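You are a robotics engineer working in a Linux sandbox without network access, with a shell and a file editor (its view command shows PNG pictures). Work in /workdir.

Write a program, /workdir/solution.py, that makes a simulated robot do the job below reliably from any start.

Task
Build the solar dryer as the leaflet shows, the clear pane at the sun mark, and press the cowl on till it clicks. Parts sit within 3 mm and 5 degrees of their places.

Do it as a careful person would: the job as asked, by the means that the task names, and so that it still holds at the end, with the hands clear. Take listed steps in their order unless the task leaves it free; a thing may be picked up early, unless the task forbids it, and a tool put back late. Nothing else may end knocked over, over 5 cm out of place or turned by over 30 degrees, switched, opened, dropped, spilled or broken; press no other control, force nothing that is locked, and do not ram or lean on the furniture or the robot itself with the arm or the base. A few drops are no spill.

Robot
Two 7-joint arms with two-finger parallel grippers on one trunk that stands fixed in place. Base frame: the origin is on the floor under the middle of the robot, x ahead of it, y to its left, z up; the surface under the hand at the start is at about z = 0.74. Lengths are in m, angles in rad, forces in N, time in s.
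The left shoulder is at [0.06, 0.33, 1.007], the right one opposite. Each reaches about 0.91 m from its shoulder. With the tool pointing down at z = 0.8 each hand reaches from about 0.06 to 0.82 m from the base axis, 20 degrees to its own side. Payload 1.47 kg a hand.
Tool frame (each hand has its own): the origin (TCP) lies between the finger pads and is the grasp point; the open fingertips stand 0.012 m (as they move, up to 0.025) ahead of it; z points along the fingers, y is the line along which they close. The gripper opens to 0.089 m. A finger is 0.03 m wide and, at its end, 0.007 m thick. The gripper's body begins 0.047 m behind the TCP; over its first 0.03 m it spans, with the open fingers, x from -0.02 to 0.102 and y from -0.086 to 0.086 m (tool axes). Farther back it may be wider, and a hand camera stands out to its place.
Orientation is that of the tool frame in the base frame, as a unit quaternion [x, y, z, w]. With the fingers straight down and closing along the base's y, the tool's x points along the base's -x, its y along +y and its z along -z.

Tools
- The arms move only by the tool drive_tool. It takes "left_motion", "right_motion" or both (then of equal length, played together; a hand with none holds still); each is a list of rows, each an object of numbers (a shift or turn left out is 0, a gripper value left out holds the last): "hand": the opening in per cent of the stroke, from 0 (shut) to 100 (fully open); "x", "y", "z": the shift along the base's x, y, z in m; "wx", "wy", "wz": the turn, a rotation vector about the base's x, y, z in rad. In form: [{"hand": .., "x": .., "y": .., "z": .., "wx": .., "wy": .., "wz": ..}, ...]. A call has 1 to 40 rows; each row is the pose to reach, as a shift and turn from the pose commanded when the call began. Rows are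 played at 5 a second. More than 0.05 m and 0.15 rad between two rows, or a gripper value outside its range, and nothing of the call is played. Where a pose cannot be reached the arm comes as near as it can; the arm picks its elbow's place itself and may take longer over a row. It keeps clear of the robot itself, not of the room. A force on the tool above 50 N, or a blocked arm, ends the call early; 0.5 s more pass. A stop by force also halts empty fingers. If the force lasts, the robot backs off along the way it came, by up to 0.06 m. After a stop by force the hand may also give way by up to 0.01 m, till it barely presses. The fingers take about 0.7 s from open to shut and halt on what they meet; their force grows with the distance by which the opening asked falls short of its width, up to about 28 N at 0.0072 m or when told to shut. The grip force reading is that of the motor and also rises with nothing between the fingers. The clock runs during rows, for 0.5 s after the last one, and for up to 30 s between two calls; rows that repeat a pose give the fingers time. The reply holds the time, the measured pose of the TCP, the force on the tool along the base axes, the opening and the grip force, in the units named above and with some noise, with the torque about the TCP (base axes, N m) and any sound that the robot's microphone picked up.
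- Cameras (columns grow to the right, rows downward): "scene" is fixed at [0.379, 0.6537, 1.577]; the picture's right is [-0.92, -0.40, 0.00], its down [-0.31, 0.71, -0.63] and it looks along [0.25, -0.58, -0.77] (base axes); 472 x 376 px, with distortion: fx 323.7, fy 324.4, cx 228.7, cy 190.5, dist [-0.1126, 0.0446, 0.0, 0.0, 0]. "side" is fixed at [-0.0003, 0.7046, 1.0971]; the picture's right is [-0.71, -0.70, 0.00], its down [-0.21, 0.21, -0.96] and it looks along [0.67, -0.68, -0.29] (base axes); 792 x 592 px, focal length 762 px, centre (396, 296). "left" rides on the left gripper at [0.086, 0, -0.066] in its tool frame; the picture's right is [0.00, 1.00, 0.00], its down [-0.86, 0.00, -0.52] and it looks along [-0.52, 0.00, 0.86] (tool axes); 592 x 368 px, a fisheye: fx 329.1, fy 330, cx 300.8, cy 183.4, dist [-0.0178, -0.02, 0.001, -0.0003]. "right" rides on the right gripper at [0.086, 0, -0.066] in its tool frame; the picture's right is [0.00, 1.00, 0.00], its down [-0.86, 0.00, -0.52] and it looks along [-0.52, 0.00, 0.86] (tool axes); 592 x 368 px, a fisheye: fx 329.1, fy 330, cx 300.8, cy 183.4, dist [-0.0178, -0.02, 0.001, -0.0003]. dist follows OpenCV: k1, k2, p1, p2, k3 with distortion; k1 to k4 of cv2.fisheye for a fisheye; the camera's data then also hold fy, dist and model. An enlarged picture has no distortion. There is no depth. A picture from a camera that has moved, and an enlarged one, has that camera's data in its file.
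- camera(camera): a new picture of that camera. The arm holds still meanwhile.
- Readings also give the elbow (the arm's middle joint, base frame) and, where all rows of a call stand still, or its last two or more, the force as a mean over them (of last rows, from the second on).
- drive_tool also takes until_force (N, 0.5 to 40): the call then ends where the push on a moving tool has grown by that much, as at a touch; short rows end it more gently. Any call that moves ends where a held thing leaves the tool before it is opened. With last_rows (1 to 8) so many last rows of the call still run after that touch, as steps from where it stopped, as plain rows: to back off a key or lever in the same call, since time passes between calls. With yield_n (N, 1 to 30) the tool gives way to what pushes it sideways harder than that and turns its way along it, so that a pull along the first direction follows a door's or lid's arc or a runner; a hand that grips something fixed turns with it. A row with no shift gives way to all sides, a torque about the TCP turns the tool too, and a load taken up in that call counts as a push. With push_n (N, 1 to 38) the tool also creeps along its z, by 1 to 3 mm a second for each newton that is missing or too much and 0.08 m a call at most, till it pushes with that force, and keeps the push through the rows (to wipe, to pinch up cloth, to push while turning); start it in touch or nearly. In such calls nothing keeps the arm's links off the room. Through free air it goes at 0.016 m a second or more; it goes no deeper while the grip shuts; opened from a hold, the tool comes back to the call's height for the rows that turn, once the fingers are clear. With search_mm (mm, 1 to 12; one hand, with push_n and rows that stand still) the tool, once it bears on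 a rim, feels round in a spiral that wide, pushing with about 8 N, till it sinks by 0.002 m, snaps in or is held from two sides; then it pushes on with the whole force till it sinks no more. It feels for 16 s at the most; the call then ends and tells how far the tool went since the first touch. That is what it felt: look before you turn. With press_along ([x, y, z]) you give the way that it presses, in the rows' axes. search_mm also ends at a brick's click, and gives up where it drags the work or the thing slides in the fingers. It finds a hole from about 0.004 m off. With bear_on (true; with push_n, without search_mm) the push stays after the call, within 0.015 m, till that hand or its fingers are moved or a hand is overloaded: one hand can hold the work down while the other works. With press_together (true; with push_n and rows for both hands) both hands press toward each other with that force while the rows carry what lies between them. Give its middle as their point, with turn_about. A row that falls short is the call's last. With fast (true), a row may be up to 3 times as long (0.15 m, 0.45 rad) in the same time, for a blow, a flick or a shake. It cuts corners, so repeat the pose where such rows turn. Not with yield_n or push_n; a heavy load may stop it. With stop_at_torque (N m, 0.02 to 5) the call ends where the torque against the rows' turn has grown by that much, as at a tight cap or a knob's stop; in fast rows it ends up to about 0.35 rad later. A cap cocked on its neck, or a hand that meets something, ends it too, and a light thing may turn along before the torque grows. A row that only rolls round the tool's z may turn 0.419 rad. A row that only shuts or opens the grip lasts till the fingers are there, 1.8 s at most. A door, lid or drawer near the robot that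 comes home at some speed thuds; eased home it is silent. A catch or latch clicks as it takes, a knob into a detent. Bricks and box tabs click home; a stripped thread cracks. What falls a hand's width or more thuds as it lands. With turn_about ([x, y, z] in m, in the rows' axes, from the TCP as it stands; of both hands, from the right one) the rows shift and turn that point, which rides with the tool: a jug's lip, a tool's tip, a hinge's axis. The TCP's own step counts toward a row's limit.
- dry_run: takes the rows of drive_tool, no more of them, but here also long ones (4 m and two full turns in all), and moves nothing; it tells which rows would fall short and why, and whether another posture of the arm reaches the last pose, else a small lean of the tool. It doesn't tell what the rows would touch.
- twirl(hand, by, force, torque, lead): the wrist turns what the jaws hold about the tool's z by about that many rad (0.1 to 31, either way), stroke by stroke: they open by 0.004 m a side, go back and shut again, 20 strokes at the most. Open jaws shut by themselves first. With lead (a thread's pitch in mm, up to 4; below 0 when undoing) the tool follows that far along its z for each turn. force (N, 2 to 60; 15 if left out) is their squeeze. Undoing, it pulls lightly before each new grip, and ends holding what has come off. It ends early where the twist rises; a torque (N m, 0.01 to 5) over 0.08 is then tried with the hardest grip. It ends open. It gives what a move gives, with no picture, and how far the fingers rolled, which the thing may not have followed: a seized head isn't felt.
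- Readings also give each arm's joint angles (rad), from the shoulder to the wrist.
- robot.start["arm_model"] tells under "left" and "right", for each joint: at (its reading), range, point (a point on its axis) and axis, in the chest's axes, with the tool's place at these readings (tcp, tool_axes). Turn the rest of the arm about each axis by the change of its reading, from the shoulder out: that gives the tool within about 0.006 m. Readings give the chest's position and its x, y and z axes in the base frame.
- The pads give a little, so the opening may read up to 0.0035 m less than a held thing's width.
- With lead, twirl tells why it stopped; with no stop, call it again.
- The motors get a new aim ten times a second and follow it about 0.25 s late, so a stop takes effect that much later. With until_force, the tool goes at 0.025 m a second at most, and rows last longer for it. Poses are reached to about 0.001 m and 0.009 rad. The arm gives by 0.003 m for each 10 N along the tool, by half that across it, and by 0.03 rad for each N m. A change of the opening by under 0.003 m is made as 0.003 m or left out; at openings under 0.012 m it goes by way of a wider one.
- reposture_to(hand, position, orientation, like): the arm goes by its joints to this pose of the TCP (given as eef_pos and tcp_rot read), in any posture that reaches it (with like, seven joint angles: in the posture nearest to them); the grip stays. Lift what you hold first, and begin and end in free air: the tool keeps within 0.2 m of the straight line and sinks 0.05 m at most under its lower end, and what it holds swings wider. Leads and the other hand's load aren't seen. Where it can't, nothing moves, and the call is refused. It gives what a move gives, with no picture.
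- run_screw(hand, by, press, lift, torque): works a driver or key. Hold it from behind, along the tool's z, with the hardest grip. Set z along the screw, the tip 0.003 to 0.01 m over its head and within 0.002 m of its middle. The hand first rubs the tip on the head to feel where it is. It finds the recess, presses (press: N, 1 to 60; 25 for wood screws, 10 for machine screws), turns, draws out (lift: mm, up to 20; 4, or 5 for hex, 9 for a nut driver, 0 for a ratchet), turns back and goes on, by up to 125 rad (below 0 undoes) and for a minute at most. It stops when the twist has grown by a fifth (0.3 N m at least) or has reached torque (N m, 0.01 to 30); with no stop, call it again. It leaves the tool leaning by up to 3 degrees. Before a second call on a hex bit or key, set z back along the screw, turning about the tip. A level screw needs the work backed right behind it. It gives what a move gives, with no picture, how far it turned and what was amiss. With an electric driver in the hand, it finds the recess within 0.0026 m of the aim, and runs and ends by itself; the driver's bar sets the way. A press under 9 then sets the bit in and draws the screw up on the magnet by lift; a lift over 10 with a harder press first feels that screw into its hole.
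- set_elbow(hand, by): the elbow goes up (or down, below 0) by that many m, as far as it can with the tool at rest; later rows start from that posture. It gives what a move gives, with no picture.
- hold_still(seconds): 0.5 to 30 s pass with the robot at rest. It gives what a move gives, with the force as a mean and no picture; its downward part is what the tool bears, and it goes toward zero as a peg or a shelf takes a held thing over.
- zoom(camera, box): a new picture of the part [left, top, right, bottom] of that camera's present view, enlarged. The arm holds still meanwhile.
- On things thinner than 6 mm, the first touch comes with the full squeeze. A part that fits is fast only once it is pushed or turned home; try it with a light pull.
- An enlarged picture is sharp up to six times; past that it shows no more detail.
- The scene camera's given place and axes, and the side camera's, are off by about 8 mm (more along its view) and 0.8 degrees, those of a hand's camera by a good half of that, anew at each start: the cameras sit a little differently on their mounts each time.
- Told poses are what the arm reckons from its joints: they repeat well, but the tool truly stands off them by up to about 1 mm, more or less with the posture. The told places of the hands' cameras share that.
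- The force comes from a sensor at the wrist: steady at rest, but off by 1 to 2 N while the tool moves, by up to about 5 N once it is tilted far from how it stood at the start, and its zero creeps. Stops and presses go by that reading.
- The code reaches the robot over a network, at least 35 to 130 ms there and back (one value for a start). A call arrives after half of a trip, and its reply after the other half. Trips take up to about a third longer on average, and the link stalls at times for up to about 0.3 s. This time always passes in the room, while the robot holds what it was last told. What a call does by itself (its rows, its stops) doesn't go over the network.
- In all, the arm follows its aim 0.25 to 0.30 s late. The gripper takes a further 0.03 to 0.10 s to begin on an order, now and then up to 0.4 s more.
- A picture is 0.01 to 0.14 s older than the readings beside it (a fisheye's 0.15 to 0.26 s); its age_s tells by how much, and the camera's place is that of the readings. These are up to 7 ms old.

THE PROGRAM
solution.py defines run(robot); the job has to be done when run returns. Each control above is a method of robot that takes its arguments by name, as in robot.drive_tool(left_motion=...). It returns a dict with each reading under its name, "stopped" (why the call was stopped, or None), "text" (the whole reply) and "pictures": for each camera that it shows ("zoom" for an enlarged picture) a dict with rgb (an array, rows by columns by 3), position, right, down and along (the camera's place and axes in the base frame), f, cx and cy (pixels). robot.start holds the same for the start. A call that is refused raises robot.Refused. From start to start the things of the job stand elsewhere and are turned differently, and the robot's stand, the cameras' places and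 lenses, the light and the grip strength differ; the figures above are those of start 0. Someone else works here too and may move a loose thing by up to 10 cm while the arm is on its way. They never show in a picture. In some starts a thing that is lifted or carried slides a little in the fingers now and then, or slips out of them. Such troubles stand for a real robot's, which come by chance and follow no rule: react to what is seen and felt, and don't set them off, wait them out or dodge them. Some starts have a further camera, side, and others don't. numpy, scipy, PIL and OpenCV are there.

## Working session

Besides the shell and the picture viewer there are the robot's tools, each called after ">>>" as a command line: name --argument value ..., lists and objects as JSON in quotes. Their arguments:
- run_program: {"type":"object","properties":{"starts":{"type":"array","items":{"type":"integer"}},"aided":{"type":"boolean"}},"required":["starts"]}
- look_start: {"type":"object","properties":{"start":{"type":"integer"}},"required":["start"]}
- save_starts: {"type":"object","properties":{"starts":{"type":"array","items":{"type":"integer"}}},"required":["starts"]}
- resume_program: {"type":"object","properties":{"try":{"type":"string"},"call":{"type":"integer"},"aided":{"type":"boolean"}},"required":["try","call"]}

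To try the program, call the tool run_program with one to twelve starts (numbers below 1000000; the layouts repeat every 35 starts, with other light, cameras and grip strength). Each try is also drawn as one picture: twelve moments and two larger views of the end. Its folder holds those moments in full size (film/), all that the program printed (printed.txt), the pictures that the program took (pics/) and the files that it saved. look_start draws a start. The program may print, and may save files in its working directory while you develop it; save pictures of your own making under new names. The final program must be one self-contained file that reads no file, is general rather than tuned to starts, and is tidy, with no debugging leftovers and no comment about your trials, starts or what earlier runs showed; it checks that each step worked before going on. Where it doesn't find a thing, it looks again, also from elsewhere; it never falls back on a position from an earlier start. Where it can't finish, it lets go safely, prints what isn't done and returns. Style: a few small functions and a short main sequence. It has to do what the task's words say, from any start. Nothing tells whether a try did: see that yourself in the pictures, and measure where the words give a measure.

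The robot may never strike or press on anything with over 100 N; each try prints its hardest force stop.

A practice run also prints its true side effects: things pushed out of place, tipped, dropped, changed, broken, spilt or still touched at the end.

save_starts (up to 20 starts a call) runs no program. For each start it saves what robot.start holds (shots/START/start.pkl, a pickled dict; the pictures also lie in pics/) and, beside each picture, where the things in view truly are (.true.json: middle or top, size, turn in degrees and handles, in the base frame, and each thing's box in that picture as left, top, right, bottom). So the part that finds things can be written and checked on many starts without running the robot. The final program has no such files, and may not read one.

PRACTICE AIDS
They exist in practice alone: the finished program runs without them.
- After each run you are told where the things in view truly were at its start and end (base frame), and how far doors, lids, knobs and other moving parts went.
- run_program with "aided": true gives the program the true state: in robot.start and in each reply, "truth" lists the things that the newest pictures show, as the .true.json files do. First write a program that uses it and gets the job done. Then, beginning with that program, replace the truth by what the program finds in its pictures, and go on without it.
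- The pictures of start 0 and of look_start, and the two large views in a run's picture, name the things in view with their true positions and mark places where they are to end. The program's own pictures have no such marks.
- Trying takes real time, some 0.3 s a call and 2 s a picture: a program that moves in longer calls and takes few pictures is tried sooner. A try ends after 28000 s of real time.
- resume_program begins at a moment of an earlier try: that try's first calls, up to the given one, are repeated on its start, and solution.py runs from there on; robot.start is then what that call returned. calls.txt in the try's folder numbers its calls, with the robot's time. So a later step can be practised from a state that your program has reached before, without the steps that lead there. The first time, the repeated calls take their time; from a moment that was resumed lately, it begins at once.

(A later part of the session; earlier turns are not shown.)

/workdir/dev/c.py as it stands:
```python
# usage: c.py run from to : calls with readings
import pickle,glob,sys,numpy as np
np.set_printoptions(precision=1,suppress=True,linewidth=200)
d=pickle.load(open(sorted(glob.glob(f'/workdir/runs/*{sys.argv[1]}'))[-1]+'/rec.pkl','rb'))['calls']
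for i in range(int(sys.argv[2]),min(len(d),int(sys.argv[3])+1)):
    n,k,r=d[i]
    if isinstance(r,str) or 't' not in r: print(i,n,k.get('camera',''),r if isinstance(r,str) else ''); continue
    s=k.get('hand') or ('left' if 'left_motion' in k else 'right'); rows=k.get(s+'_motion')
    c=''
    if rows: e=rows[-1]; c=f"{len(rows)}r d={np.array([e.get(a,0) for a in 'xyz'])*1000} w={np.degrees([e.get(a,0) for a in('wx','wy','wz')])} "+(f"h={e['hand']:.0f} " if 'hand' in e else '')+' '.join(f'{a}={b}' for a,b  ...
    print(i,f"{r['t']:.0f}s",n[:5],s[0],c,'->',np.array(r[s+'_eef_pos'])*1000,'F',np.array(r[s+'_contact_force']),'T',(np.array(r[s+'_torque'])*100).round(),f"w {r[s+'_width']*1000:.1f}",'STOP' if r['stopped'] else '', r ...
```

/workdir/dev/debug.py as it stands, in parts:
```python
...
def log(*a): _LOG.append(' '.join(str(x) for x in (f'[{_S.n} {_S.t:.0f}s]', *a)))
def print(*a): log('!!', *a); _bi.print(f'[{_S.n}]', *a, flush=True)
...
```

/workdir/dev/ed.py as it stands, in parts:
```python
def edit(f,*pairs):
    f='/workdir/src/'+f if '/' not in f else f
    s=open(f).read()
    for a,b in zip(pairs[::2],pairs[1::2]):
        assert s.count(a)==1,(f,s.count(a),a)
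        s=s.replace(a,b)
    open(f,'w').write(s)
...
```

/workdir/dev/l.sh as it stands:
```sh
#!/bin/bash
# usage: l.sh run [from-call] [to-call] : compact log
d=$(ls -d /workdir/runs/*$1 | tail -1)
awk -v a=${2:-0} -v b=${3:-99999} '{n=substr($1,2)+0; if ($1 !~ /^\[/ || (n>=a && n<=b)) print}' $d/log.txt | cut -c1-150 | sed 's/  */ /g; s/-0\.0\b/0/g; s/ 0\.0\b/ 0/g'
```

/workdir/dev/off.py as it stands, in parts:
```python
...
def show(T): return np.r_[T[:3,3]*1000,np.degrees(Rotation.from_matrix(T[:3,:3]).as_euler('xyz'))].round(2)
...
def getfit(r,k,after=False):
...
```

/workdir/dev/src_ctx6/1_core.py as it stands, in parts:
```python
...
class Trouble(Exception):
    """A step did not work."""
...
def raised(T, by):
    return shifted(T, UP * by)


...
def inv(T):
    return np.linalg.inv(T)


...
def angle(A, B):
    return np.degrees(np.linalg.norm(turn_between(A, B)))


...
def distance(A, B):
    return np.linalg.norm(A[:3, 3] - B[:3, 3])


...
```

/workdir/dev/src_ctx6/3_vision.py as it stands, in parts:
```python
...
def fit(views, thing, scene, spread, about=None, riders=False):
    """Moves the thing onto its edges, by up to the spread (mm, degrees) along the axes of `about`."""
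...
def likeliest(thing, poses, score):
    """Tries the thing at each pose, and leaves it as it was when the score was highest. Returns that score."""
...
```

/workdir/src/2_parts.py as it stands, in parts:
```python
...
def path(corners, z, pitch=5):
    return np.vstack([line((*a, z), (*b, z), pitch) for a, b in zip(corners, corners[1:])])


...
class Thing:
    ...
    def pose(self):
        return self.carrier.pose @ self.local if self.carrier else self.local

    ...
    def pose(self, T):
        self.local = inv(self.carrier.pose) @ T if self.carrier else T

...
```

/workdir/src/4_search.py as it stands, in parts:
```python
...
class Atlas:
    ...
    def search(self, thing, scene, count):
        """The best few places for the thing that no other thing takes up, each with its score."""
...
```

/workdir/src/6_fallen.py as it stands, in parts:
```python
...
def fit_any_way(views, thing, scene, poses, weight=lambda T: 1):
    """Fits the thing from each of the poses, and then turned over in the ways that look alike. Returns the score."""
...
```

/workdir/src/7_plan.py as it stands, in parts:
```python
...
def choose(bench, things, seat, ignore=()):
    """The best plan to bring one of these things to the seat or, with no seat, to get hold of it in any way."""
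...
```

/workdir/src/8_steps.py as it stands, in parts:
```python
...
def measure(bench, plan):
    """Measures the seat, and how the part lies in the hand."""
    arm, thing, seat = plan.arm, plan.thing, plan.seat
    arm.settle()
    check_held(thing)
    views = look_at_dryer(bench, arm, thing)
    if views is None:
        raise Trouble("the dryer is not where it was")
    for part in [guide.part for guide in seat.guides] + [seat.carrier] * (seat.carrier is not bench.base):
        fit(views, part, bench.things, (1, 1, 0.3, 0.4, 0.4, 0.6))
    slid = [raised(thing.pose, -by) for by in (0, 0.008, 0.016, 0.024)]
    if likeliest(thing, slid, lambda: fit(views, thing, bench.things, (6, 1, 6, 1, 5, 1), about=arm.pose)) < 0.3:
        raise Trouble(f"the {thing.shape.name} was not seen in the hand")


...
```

```bash
cd /workdir && python dev/c.py 022_start8 418 467 | grep drive | cut -c1-150; dev/l.sh 022_start8 405 430 | grep -v "fit#.*post"; python dev/c.py 022_start8 598 602 | cut -c1-170; python dev/c.py 022_start8 637 640 | cut -c1-170;  python dev/c.py 022_start8 676 680 | cut -c1-170; python dev/c.py 022_start8 84 92 | cut -c1-170
```

```text
418 800s drive r 1r d=[-0.1  0.9 -0.1] w=[0. 0. 0.] until_force=6 -> [359.7 -87.6 857.6] F [-0.2 -1.4 -0.2] T [20. -2.  0.] w 9.9  
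419 801s drive r 1r d=[0.4 0.2 0.3] w=[0. 0. 0.] until_force=6 -> [360.7 -87.2 858.1] F [-0.2 -1.4 -0.5] T [19. -2.  1.] w 9.9  
420 802s drive r 1r d=[-0.4 -0.1 -0.1] w=[0. 0. 0.] until_force=6 -> [360.5 -87.3 858. ] F [-0.2 -1.3 -0.4] T [19. -2.  1.] w 9.9  
421 806s drive r 18r d=[35.7 -0.  -0. ] w=[0. 0. 0.] until_force=4 -> [386.6 -87.2 857.9] F [-1.1 -1.7  0. ] T [18.  2.  2.] w 9.9 STOP 
422 807s drive r 2r d=[-26.4  -0.   -0. ] w=[0. 0. 0.]  -> [359.8 -87.6 857.8] F [ 0.  -1.2 -0.4] T [19.  1.  1.] w 9.9  
423 808s drive r 1r d=[ 0.4 -1.1  0. ] w=[-0. -0.  0.]  -> [360.7 -88.5 858.3] F [-0.1 -1.2 -0.5] T [17. -1. -1.] w 9.9  
427 814s drive r 2r d=[-0.2 -0.9 -4.7] w=[ 3.  -1.  -0.6] until_force=6 -> [359.8 -88.8 853.2] F [ 0.1 -1.4 -0.3] T [18.  2.  1.] w 9.9  
428 815s drive r 1r d=[ 0.4 -0.6  0. ] w=[0. 0. 0.] until_force=6 -> [359.9 -88.9 853.3] F [ 0.  -1.4 -0.5] T [20.  2.  0.] w 9.9  
429 816s drive r 1r d=[ 0.4 -0.6  0. ] w=[0. 0. 0.] until_force=6 -> [361.4 -89.1 853. ] F [ 0.  -1.3 -0.4] T [17.  0.  0.] w 9.9  
430 817s drive r 1r d=[-0.8 -0.4  0.3] w=[0. 0. 0.] until_force=6 -> [360.4 -89.5 853. ] F [-0.2 -1.1 -0.4] T [16. -1.  0.] w 9.9  
431 821s drive r 18r d=[35.9 -0.   0.3] w=[0. 0. 0.] until_force=4 -> [386.4 -90.2 853.1] F [-0.9 -1.6 -0.1] T [17.  1.  3.] w 9.9 STOP 
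432 822s drive r 2r d=[-26.1  -0.1  -0. ] w=[0. 0. 0.]  -> [360.1 -90.1 854.1] F [ 0.1 -1.3 -0.6] T [20.  3.  2.] w 9.9  
433 823s drive r 1r d=[-0.   0.5  0. ] w=[0. 0. 0.] until_force=6 -> [359.9 -89.1 854. ] F [ 0.1 -1.3 -0.4] T [18.  3.  1.] w 9.9  
434 824s drive r 1r d=[ 0.3 -0.1 -0.6] w=[0. 0. 0.] until_force=6 -> [361.2 -89.5 852.9] F [-0.2 -1.2 -0.4] T [16. -1. -1.] w 9.9  
435 825s drive r 1r d=[-0.7  0.3  0.3] w=[0. 0. 0.] until_force=6 -> [359.4 -88.9 853.4] F [ 0.  -1.5 -0.3] T [20.  1.  1.] w 9.9  
436 826s drive r 1r d=[ 0.7 -0.2 -0.2] w=[0. 0. 0.] until_force=6 -> [361.  -89.6 853. ] F [-0.1 -1.4 -0.4] T [19.  1.  1.] w 9.9  
437 830s drive r 18r d=[35.5  0.4  0.3] w=[0. 0. 0.] until_force=4 -> [386.3 -89.4 852.8] F [-0.9 -1.4 -0.3] T [18.  2.  5.] w 9.9 STOP 
438 831s drive r 2r d=[-26.    0.1  -0. ] w=[0. 0. 0.]  -> [359.9 -88.3 854. ] F [-0.2 -1.1 -0.4] T [16. -1.  1.] w 9.9  
439 832s drive r 1r d=[ 0.  -0.6 -0. ] w=[0. 0. 0.] until_force=6 -> [360.  -90.  853.7] F [-0.1 -1.2 -0.5] T [16. -1.  0.] w 9.9  
440 833s drive r 1r d=[ 0.3  0.5 -0.3] w=[0. 0. 0.] until_force=6 -> [360.7 -89.1 853.4] F [ 0.  -1.2 -0.4] T [16.  1.  0.] w 9.9  
441 834s drive r 1r d=[-0.2 -0.2 -0.1] w=[0. 0. 0.] until_force=6 -> [360.7 -89.1 853.5] F [ 0.  -1.2 -0.5] T [17. -1.  2.] w 9.9  
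442 835s drive r 1r d=[-0.2 -0.2 -0.1] w=[0. 0. 0.] until_force=6 -> [359.8 -89.7 853.3] F [-0.1 -1.  -0.6] T [15. -1.  0.] w 9.9  
443 839s drive r 19r d=[36.5  0.3  0.2] w=[0. 0. 0.] until_force=4 -> [385.7 -89.7 853.1] F [-1.2 -1.2 -0.2] T [14.  2.  7.] w 10.2 STOP 
444 841s drive r 2r d=[-25.4   0.   -0.1] w=[0. 0. 0.]  -> [360.3 -89.2 853. ] F [-0.1 -1.1 -0.7] T [17. -1.  1.] w 9.9  
445 842s drive r 1r d=[ 0.4 -0.1  0.2] w=[-0. -0.  0.]  -> [360.6 -89.2 852.9] F [-0.1 -1.2 -0.5] T [17.  0.  1.] w 9.9  
449 848s drive r 3r d=[-0.8 -8.5 -0.5] w=[-0.8 -0.9 -0.3] until_force=6 -> [360.3 -97.4 852.1] F [ 0.1 -1.2 -0.8] T [19.  2.  2.] w 9.9  
450 849s drive r 1r d=[-0.1 -0.8  0.8] w=[0. 0. 0.] until_force=6 -> [360.8 -98.4 853.3] F [ 0.1 -1.4 -0.4] T [20.  3.  2.] w 9.9  
451 850s drive r 1r d=[-0.6 -0.  -0.2] w=[0. 0. 0.] until_force=6 -> [359.6 -99.  853. ] F [ 0.1 -1.3 -0.6] T [20.  2.  2.] w 9.9  
452 851s drive r 1r d=[0.4 0.5 0.1] w=[0. 0. 0.] until_force=6 -> [359.5 -97.6 853.9] F [ 0.  -1.2 -0.4] T [16.  1.  2.] w 9.9  
453 856s drive r 19r d=[36.5 -0.7 -0.6] w=[0. 0. 0.] until_force=4 -> [396.5 -98.9 853.1] F [ 0.1 -1.4 -0.5] T [20.  2.  1.] w 9.9  
454 861s drive r 24r d=[118.   -0.1   0.1] w=[0. 0. 0.] until_force=5 -> [515.4 -98.9 853.6] F [-0.5 -1.6  2.2] T [-1. -2. -1.] w 9.9  
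455 863s drive r 9r d=[ 0. -0. -9.] w=[0. 0. 0.] until_force=3 -> [514.7 -99.  853.5] F [-0.6 -1.2  1.3] T [ 1. -6. -1.] w 9.9 STOP 
456 867s drive r 16r d=[-153.8    1.2   -0.4] w=[ 0. -0. -0.]  -> [360.4 -97.9 852.7] F [ 0.1 -1.  -0.5] T [16.  2.  1.] w 9.9  
460 873s drive r 1r d=[-0.5 -1.3 -0.5] w=[ 0.1 -0.5  0.5] until_force=6 -> [360.2 -98.7 852.9] F [-0.2 -1.3 -0.4] T [18. -1.  0.] w 9.9  
461 874s drive r 1r d=[-0.4  0.2 -0.2] w=[0. 0. 0.] until_force=6 -> [360.2 -98.6 852.8] F [-0.2 -1.3 -0.5] T [18. -1.  2.] w 9.9  
462 875s drive r 1r d=[-0.4  0.1 -0.1] w=[0. 0. 0.] until_force=6 -> [359.2 -98.8 852.3] F [-0.1 -1.4 -0.7] T [20. -1.  1.] w 9.9  
463 876s drive r 1r d=[0.4 0.2 0.3] w=[0. 0. 0.] until_force=6 -> [360.2 -98.5 851.9] F [-0.2 -1.5 -0.8] T [22. -2.  1.] w 9.9  
464 880s drive r 18r d=[35.6 -0.   0.7] w=[0. 0. 0.] until_force=4 -> [395.2 -98.7 853. ] F [-0.2 -1.2 -0.8] T [18. -2.  1.] w 9.9  
465 886s drive r 24r d=[118.   -0.1   0.4] w=[0. 0. 0.] until_force=5 -> [513.4 -98.5 854. ] F [-0.7 -1.4  0.9] T [ 7. -5. -3.] w 9.9  
466 887s drive r 9r d=[ 0.  0. -9.] w=[0. 0. 0.] until_force=3 -> [513.2 -98.8 853.9] F [-0.8 -1.   0.9] T [ 2. -6. -3.] w 9.9 STOP 
467 892s drive r 16r d=[-152.9    0.7   -1.6] w=[ 0.  0. -0.]  -> [360.5 -97.9 852. ] F [-0.4 -1.2 -0.5] T [18. -4. -1.] w 9.9  
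[405 773s] fit#213 sieve + r 0.86 d= -0.2 0.2 0 0 0 0
[407 779s] took, width 0.0099
[408 780s] way [ 452 -345 844] [ 346 -279 844] [ 346 -279 844] [360 -92 844]
[412 788s] lookout 6 458.6 75.4 993.8 180.0 29.0 100.0
[416 794s] fit#214 base + rl 0.50 d= 0.5 1.2 0 0 0 0.2
[416 794s] fit#215 base + r 0.52 d= 1.3 -0.6 0.4 0 0.1 -0.2
[416 794s] fit#216 base + l 0.63 d= -1.7 0.8 -1.0 0 0.1 0.3
[416 794s] fit#221.. best sieve 0.58 d= -11.1 0.5 -13.5 0.5 5.9 0.3
[422 807s] IN lower sieve False rel goal -0.2 154.3 4.9 0 0 0 F [ 0. -1.2 -0.4] calls 6
[426 809s] fit#225 base + rl 0.46 d= -0.9 0.5 0 0 0 0.3
[426 809s] fit#226 base + r 0.56 d= 1.2 0.1 -0.1 0.2 0 -0.3
[426 809s] fit#227 base + l 0.64 d= -1.3 0.2 -0.6 -0.1 0.1 0.3
[426 809s] fit#232.. best sieve 0.66 d= 0.1 0.4 3.0 0.8 3.1 0.6
598 1171s drive r 13r d=[ -0.1  -0.1 -60. ] w=[-0.   0.  -0.2] until_force=7 -> [ 713.6 -358.6  775.2] F [ 0.1 -0.7 -0.5] T [10. -1.  1.] w 65.6  
599 1173s drive r 5r d=[0. 0. 0.] w=[0. 0. 0.] h=0  -> [ 713.5 -358.7  775.2] F [ 0.6 -0.3 -0.5] T [  4. -15.   3.] w 44.5  
600 1176s drive r 5r d=[ 0.  0. 20.] w=[0. 0. 0.]  -> [ 713.5 -359.2  795. ] F [ 0.1 -0.6 -0.7] T [ 8. -2.  0.] w 13.4 STOP 
601 1177s hold_ r  -> [ 713.4 -359.2  794.8] F [ 0.1 -0.3 -0.7] T [ 5. -2. -1.] w 0.0  
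602 1178s drive r 1r d=[0. 0. 0.] w=[0. 0. 0.] until_force=5 -> [ 713.4 -359.2  794.8] F [ 0.1 -0.7 -0.6] T [11.  0.  0.] w 0.0 STOP 
637 1254s drive r 13r d=[  0.3   0.8 -60. ] w=[0.  0.  0.2] until_force=7 -> [ 713.5 -367.2  775.7] F [-0.3 -1.  -0.4] T [16. -7.  2.] w 65.9  
638 1257s drive r 5r d=[0. 0. 0.] w=[0. 0. 0.] h=0  -> [ 713.4 -367.2  776.1] F [ 0.1 -1.4 -0.5] T [ 11. -12.   1.] w 46.1  
639 1259s drive r 5r d=[ 0. -0. 20.] w=[0. 0. 0.]  -> [ 713.8 -367.   796. ] F [-0.4 -0.9 -0.9] T [16. -9. -1.] w 0.0 STOP 
640 1260s hold_ r  -> [ 713.9 -366.9  796. ] F [-0.1 -0.8 -0.7] T [14. -4.  0.] w 0.0  
676 1339s drive r 13r d=[ -0.5   0.3 -60. ] w=[-0.   0.   0.2] until_force=7 -> [ 714.4 -367.4  775.3] F [-0.4 -0.9 -0.4] T [15. -8.  0.] w 65.9  
677 1342s drive r 5r d=[0. 0. 0.] w=[0. 0. 0.] h=0  -> [ 714.3 -367.5  775.4] F [ 0.2 -1.3 -0.7] T [  8. -15.   1.] w 46.1  
678 1343s drive r 5r d=[ 0. -0. 20.] w=[0. 0. 0.]  -> [ 714.3 -367.8  795.6] F [-0.3 -1.1 -2.6] T [18. -8.  0.] w 46.1  
679 1345s drive r 1r d=[0.  0.  8.1] w=[0. 0. 0.]  -> [ 714.  -367.3  803.2] F [-0.2 -1.  -2.6] T [16. -4.  1.] w 46.1  
680 1346s drive r 1r d=[-14.2  14.8   0. ] w=[-0.   0.  -4.6]  -> [ 699.9 -352.3  804.3] F [-0.2 -0.7 -2.5] T [13. -4.  1.] w 46.1  
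84 176s drive r 7r d=[   0.     0.  -135.4] w=[0. 0. 0.]  -> [648.7 -98.8 844.4] F [ 0.  -0.7  0. ] T [10. -1.  0.] w 67.8  
85 zoom right 
86 180s drive r 13r d=[ -0.7  -0.5 -60. ] w=[ 0.  -0.   0.1] until_force=7 -> [647.8 -98.9 784.2] F [-0.1 -0.6  0.1] T [ 8. -1.  1.] w 67.8  
87 183s drive r 8r d=[ 0.  0. -7.] w=[0. 0. 0.] until_force=4 -> [648.3 -98.9 781. ] F [ 0.2 -0.9  0.7] T [12.  0.  0.] w 67.8 STOP 
88 184s drive r 1r d=[0.  0.  2.6] w=[0. 0. 0.]  -> [648.1 -98.9 782.9] F [-0.1 -0.8  0. ] T [12. -2.  0.] w 67.8  
89 186s drive r 5r d=[0. 0. 0.] w=[0. 0. 0.] h=0  -> [647.4 -96.9 786.4] F [-3.2  0.4  5.2] T [ 2.  9. -3.] w 4.8  
90 188s drive r 3r d=[0. 0. 0.] w=[0. 0. 0.] h=77  -> [647.7 -97.  786.4] F [-0.1 -0.8  0.1] T [12. -3. -1.] w 67.5  
91 190s drive r 5r d=[-0. -0. 40.] w=[0. 0. 0.]  -> [647.5 -99.1 823.3] F [-0.2 -0.7 -0.2] T [10. -3.  0.] w 67.5  
92 191s drive r 2r d=[ 0.  0. 70.] w=[0. 0. 0.]  -> [647.8 -99.3 892.6] F [ 0.1 -0.8 -0.8] T [12.  1.  1.] w 67.5  
```

```bash
cd /workdir && python - <<'EOF'
import glob,re,collections,numpy as np
S=collections.defaultdict(list)
for f in sorted(glob.glob('runs/02[0-2]_*/log.txt')):
    L=open(f).read().split('\n')
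    for i,l in enumerate(L):
        m=re.search(r'fit#(\d+)\.\. best (.*) (\d\.\d\d) d= (.*)',l)
        if m and 'fit#' in L[i-1] and 'best' not in L[i-1] and 'best' not in L[i+1]:
            d=np.array(m[4].split(),float); S[m[2]].append(float(m[3]))
            if np.abs(d[:3]).max()>4 or np.abs(d[3:]).max()>3: print(f[5:-8],l.split()[0],m[1],m[2],m[3],d,'|',' '.join(L[i+1].split()[2:6]))
for k,v in S.items(): print(k,len(v),np.percentile(v,[0,10,50,90]).round(2))
EOF
```

```text
020_start0 [266 180 post 0.80 [  0.7 -20.  -13.7  -6.8  -0.1   0. ] | IN post True rel
020_start1 [60 61 stone 0.47 [-5.5 -0.3  0.8 -0.1  0.2 -0. ] | IN stone False rel
020_start1 [423 275 roof 0.64 [ 0.2  0.3 -5.1  0.2 -0.   0.2] | IN roof True rel
020_start1 [594 420 thermometer 0.40 [-28.6  13.8  48.5 135.4  56.5 109.6] | FOUND thermometer True [
020_start1 [617 467 thermometer 0.44 [ 32.1   4.7  32.3  91.3  -0.  -81. ] | FOUND thermometer True [
020_start1 [640 514 thermometer 0.43 [ 34.1   3.9  33.   90.4   0.7 -82.1] | FOUND thermometer True [
020_start1 [663 639 thermometer 0.49 [ 23.9   0.2  25.2  88.3  -0.3 -79.2] | FOUND thermometer True [
020_start1 [686 725 thermometer 0.47 [ 25.3   3.4  27.8  87.3  -3.6 -78.7] | FOUND thermometer True [
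020_start1 [709 850 thermometer 0.45 [ -7.5 -34.7  30.1  92.3  17.8 161.5] | FOUND thermometer True [
020_start1 [733 897 thermometer 0.34 [ 11.4 -14.4  68.1 157.9 -24.7 160.5] | FOUND thermometer True [
020_start1 [756 944 thermometer 0.44 [ 35.    5.   30.2  91.4  -2.9 -79.9] | FOUND thermometer True [
020_start1 [809 1077 thermometer 0.44 [ -37.   -11.1   37.6 -134.4  -60.4  -45.5] | FOUND thermometer True [
020_start1 [832 1163 thermometer 0.44 [ 34.6  -0.1  28.3  93.8  -1.8 -82.3] | FOUND thermometer True [
020_start1 [855 1249 thermometer 0.45 [ 30.3  10.5  41.2 110.6  22.5 -71.4] | FOUND thermometer True [
020_start1 [878 1296 thermometer 0.47 [  4.4 -36.3  30.8 -87.7 -23.3   6.4] | FOUND thermometer True [
020_start1 [901 1382 thermometer 0.47 [ 35.8   1.8  25.9  89.   -4.2 -79.7] | FOUND thermometer True [
020_start1 [924 1468 thermometer 0.36 [ 3.8 42.8 39.3 95.8 -3.6 -0.8] | FOUND thermometer True [
020_start1 [947 1515 thermometer 0.47 [ 23.    5.   29.6  88.4  -0.3 -78.4] | FOUND thermometer True [
020_start1 [971 1601 thermometer 0.45 [  4.8 -34.   39.6 -97.9 -14.9   7.9] | FOUND thermometer True [
020_start1 [994 1687 thermometer 0.49 [   5.3  -33.5   38.5  103.    29.5 -168.5] | FOUND thermometer True [
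020_start1 [1017 1734 thermometer 0.42 [ 33.1   6.2  23.5  90.   -0.8 -78.5] | FOUND thermometer True [
020_start1 [1040 1820 thermometer 0.44 [ 34.8   5.8  34.1  90.8  -2.1 -78.9] | FOUND thermometer True [
020_start1 [1063 1945 thermometer 0.46 [ 34.4   4.2  32.1  90.8   1.1 -81. ] | FOUND thermometer True [
020_start1 [1115 2117 thermometer 0.43 [ 33.5   3.1  29.3  89.8  -2.7 -80. ] | FOUND thermometer True [
020_start1 [1139 2203 thermometer 0.45 [ 33.6   5.5  33.5  91.3  -1.7 -82.1] | FOUND thermometer True [
020_start1 [1191 2414 thermometer 0.44 [ 35.    5.9  35.3  91.5  -1.5 -80.5] | FOUND thermometer True [
020_start1 [1214 2500 thermometer 0.47 [ 34.3   3.6  27.5  88.7  -0.1 -80.4] | FOUND thermometer True [
020_start1 [1237 2586 thermometer 0.43 [  7.  -36.   31.3 -90.7 -29.4  12.9] | FOUND thermometer True [
020_start1 [1260 2672 thermometer 0.44 [ 35.7   5.9  31.2  91.4  -3.5 -79.6] | FOUND thermometer True [
020_start1 [1283 2797 thermometer 0.41 [ -34.3   -3.1   43.8 -120.6  -46.6  -67.2] | FOUND thermometer True [
020_start1 [1307 2844 thermometer 0.44 [ 23.3  28.7  26.2 -93.2 -17.3 151.2] | FOUND thermometer True [
020_start1 [1330 2930 thermometer 0.33 [  -6.6   18.6   57.8 -148.6    3.  -163.8] | FOUND thermometer True [792.
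020_start2 [102 81 stone 0.53 [-4.9 -0.1 -0.  -0.  -0.3  0. ] | IN stone True rel
020_start5 [370 224 black panel 0.79 [-2.5  0.5 -9.6  0.2  0.1  0.1] | IN black panel True
020_start5 [653 374 cowl 0.38 [ 1.5 25.5 31.  94.2 12.8 18.2] | FOUND cowl True [
020_start6 [138 280 stone 0.51 [-0.2 -0.4 -6.6 -0.1  0.5  0.2] | IN stone True rel
020_start6 [211 322 post 0.53 [ 0.2  0.8 -8.9  0.1 -0.1 -0.1] | IN post True rel
020_start6 [277 356 post 0.63 [ 1.3  0.  -9.4  0.2 -0.5 -0.1] | IN post True rel
020_start7 [59 61 stone 0.51 [ 0.8 -0.4 -5.2 -0.1 -0.9 -0. ] | IN stone True rel
020_start7 [293 194 black panel 0.83 [ 0.5 -0.3 -4.2 -0.  -0.1  0. ] | IN black panel True
020_start7 [332 224 sieve 0.79 [-0.2  0.3 -4.3  0.  -0.   0. ] | IN lower sieve True
020_start8 [102 74 thermometer 0.37 [ 34.    2.1  36.   91.8  -3.9 -86.2] | FOUND thermometer True [
020_start8 [141 130 stone 0.65 [-1.1  0.5 -4.4  0.2  1.5 -0. ] | IN stone True rel
020_start8 [176 151 post 0.71 [ 0.5 -0.1 -5.5  0.1 -0.1  0.2] | IN post True rel
020_start8 [304 221 runner wall 0.72 [ 0.   0.3 -7.7  0.  -0.1 -0. ] | IN right runner wall
020_start8 [613 393 thermometer 0.53 [ 7.4 32.4 33.6 87.8  5.6  1.4] | FOUND thermometer True [
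020_start8 [637 440 thermometer 0.37 [-35.2   0.3  20.   72.1  -0.6  91.6] | FOUND thermometer True [
020_start8 [661 487 thermometer 0.36 [ 33.4   3.2  34.8  90.2  -2.  -86. ] | FOUND thermometer True [
020_start8 [685 534 thermometer 0.54 [ 7.2 32.3 36.6 87.5  5.8  1.1] | FOUND thermometer True [
020_start8 [709 581 thermometer 0.40 [ 35.3   4.9  25.2  90.3  -1.9 -87.2] | FOUND thermometer True [
021_start14 [375 254 sieve 0.78 [ 0.   0.7 -7.2  0.9  0.1 -0.2] | IN lower sieve True
021_start15 [106 67 stone 0.49 [-0.1 -0.1 -6.4  0.   0.4 -0.1] | IN stone True rel
021_start17 [613 324 thermometer 0.37 [ 20.    2.9  63.5 168.   36.7 -23. ] | examine#324 thermometer 0.37 from
021_start17 [636 376 thermometer 0.30 [ -2.1  23.4   7.4 -30.5 -36.2 144.4] | examine#376 thermometer 0.30 from
021_start17 [659 428 thermometer 0.30 [  35.1  -14.5   17.7   58.6   51.3 -134.9] | examine#428 thermometer 0.30 from
021_start17 [694 484 thermometer 0.30 [-15.5   6.7   8.9   1.5  27.3   4.6] | examine#484 thermometer 0.30 from
021_start17 [719 538 thermometer 0.30 [-20.  -16.4  59.1 165.   41.6 179.4] | examine#538 thermometer 0.30 from
021_start19 [825 353 thermometer 0.30 [  -8.1  -10.1   72.6 -165.9   -3.4  -23.2] | examine#353 thermometer 0.30 from
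021_start19 [850 410 thermometer 0.30 [  -2.    -4.4   73.  -172.9   -0.9  -17.4] | examine#410 thermometer 0.30 from
021_start19 [875 467 thermometer 0.26 [-3.4 -9.  -1.5  4.5  4.2 78.1] | examine#467 thermometer 0.26 from
021_start19 [980 636 thermometer 0.31 [  19.6  -20.7   47.9 -120.    19.    22. ] | examine#636 thermometer 0.31 from
022_start1 [295 240 post 0.77 [ 0.5 -0.5 -4.4 -0.2  0.   0.1] | IN post True rel
022_start2 [88 65 stone 0.51 [-5.   0.4 -0.   0.  -0.2 -0. ] | IN stone True rel
022_start8 [416 221 sieve 0.58 [-11.1   0.5 -13.5   0.5   5.9   0.3] | IN lower sieve False
022_start8 [426 232 sieve 0.66 [0.1 0.4 3.  0.8 3.1 0.6] | IN lower sieve False
022_start8 [448 243 sieve 0.80 [10.3  0.2  0.3  1.1 -0.7  0.1] | IN lower sieve False
022_start8 [503 269 sieve 0.84 [ 2.6 -1.3 -5.8 -1.7 -4.9  0.2] | IN lower sieve True
stone 23 [0.47 0.49 0.53 0.62]
post 85 [0.48 0.57 0.69 0.77]
runner wall 41 [0.46 0.58 0.69 0.78]
black panel 19 [0.74 0.74 0.79 0.83]
sieve 47 [0.58 0.72 0.8  0.86]
clear pane 19 [0.34 0.45 0.57 0.67]
roof 19 [0.39 0.45 0.62 0.68]
pipe 20 [0.53 0.56 0.64 0.7 ]
cowl 21 [0.38 0.54 0.63 0.68]
thermometer 60 [0.26 0.3  0.44 0.71]
```

```bash
cd /workdir && cat > /tmp/e5.py <<'EOF'
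import sys; sys.path.insert(0,'dev'); from ed import *
edit('8_steps.py',
"""    slid = [raised(thing.pose, -by) for by in (0, 0.008, 0.016, 0.024)]
    if likeliest(thing, slid, lambda: fit(views, thing, bench.things, (6, 1, 6, 1, 5, 1), about=arm.pose)) < 0.3:
        raise Trouble(f"the {thing.shape.name} was not seen in the hand")
""", """    before, score = thing.pose, lambda: fit(views, thing, bench.things, (6, 1, 6, 1, 5, 1), about=arm.pose)
    if likeliest(thing, [raised(before, -by) for by in (0, 0.008, 0.016, 0.024)], score) < 0.3:
        raise Trouble(f"the {thing.shape.name} was not seen in the hand")
    if distance(before, thing.pose) > 0.004 or angle(before, thing.pose) > 3:
        likeliest(thing, [arm.pose @ pose((x, 0, 0), (0, turn, 0)) @ thing.local
                          for x in (0, 0.009, -0.009) for turn in (0, 0.1, -0.1)], score)
        if angle(before, thing.pose) > 3 and not choose(bench, [thing], seat):
            raise Trouble(f"the {thing.shape.name} has turned in the hand")
""")
EOF
python /tmp/e5.py; timeout 550 python dev/t11.py 021_start19:353,410 021_start17:376,428 022_start1:88,174; python - <<'EOF'
exec(open('/workdir/dev/off.py').read())
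for k in (112,121,198):
    f=getfit('022_start1',k); T=f.thing.pose; s=fit_any_way(f.views,f.thing,f.scene,[T]); print(k,round(s,2),show(inv(T)@f.thing.pose))
EOF
dev/build.sh
```

```text
021_start19 353 thermometer    close 0.34 e=0.58 [ 507. -319.  761.] -> [ 489. -322.  762.] lean 96 yaw 94 14s
021_start19 410 thermometer    close 0.34 e=0.58 [ 508. -322.  758.] -> [ 489. -322.  762.] lean 96 yaw 93 14s
021_start17 376 thermometer    close 0.35 e=0.55 [ 839. -440.  756.] -> [ 854. -440.  757.] lean 90 yaw 85 15s
021_start17 428 thermometer    close 0.28 e=0.48 [ 839. -440.  757.] -> [ 854. -441.  756.] lean 91 yaw -95 15s
022_start1 88 post    close 0.62 e=0.93 [566. 408. 761.] -> [567. 418. 763.] lean 99 yaw 177 6s
022_start1 174 post    close 0.31 e=0.74 [619. -13. 775.] -> [621. -12. 773.] lean 89 yaw 6 7s
112 0.73 [ 0.68  3.21 -1.41  0.1  -0.95 89.98]
121 0.7 [   0.86   -0.08  143.08 -179.96   -0.02 -178.27]
198 0.63 [ -0.85  -1.11 154.17 179.56  -0.56  89.53]
2125 solution.py
```

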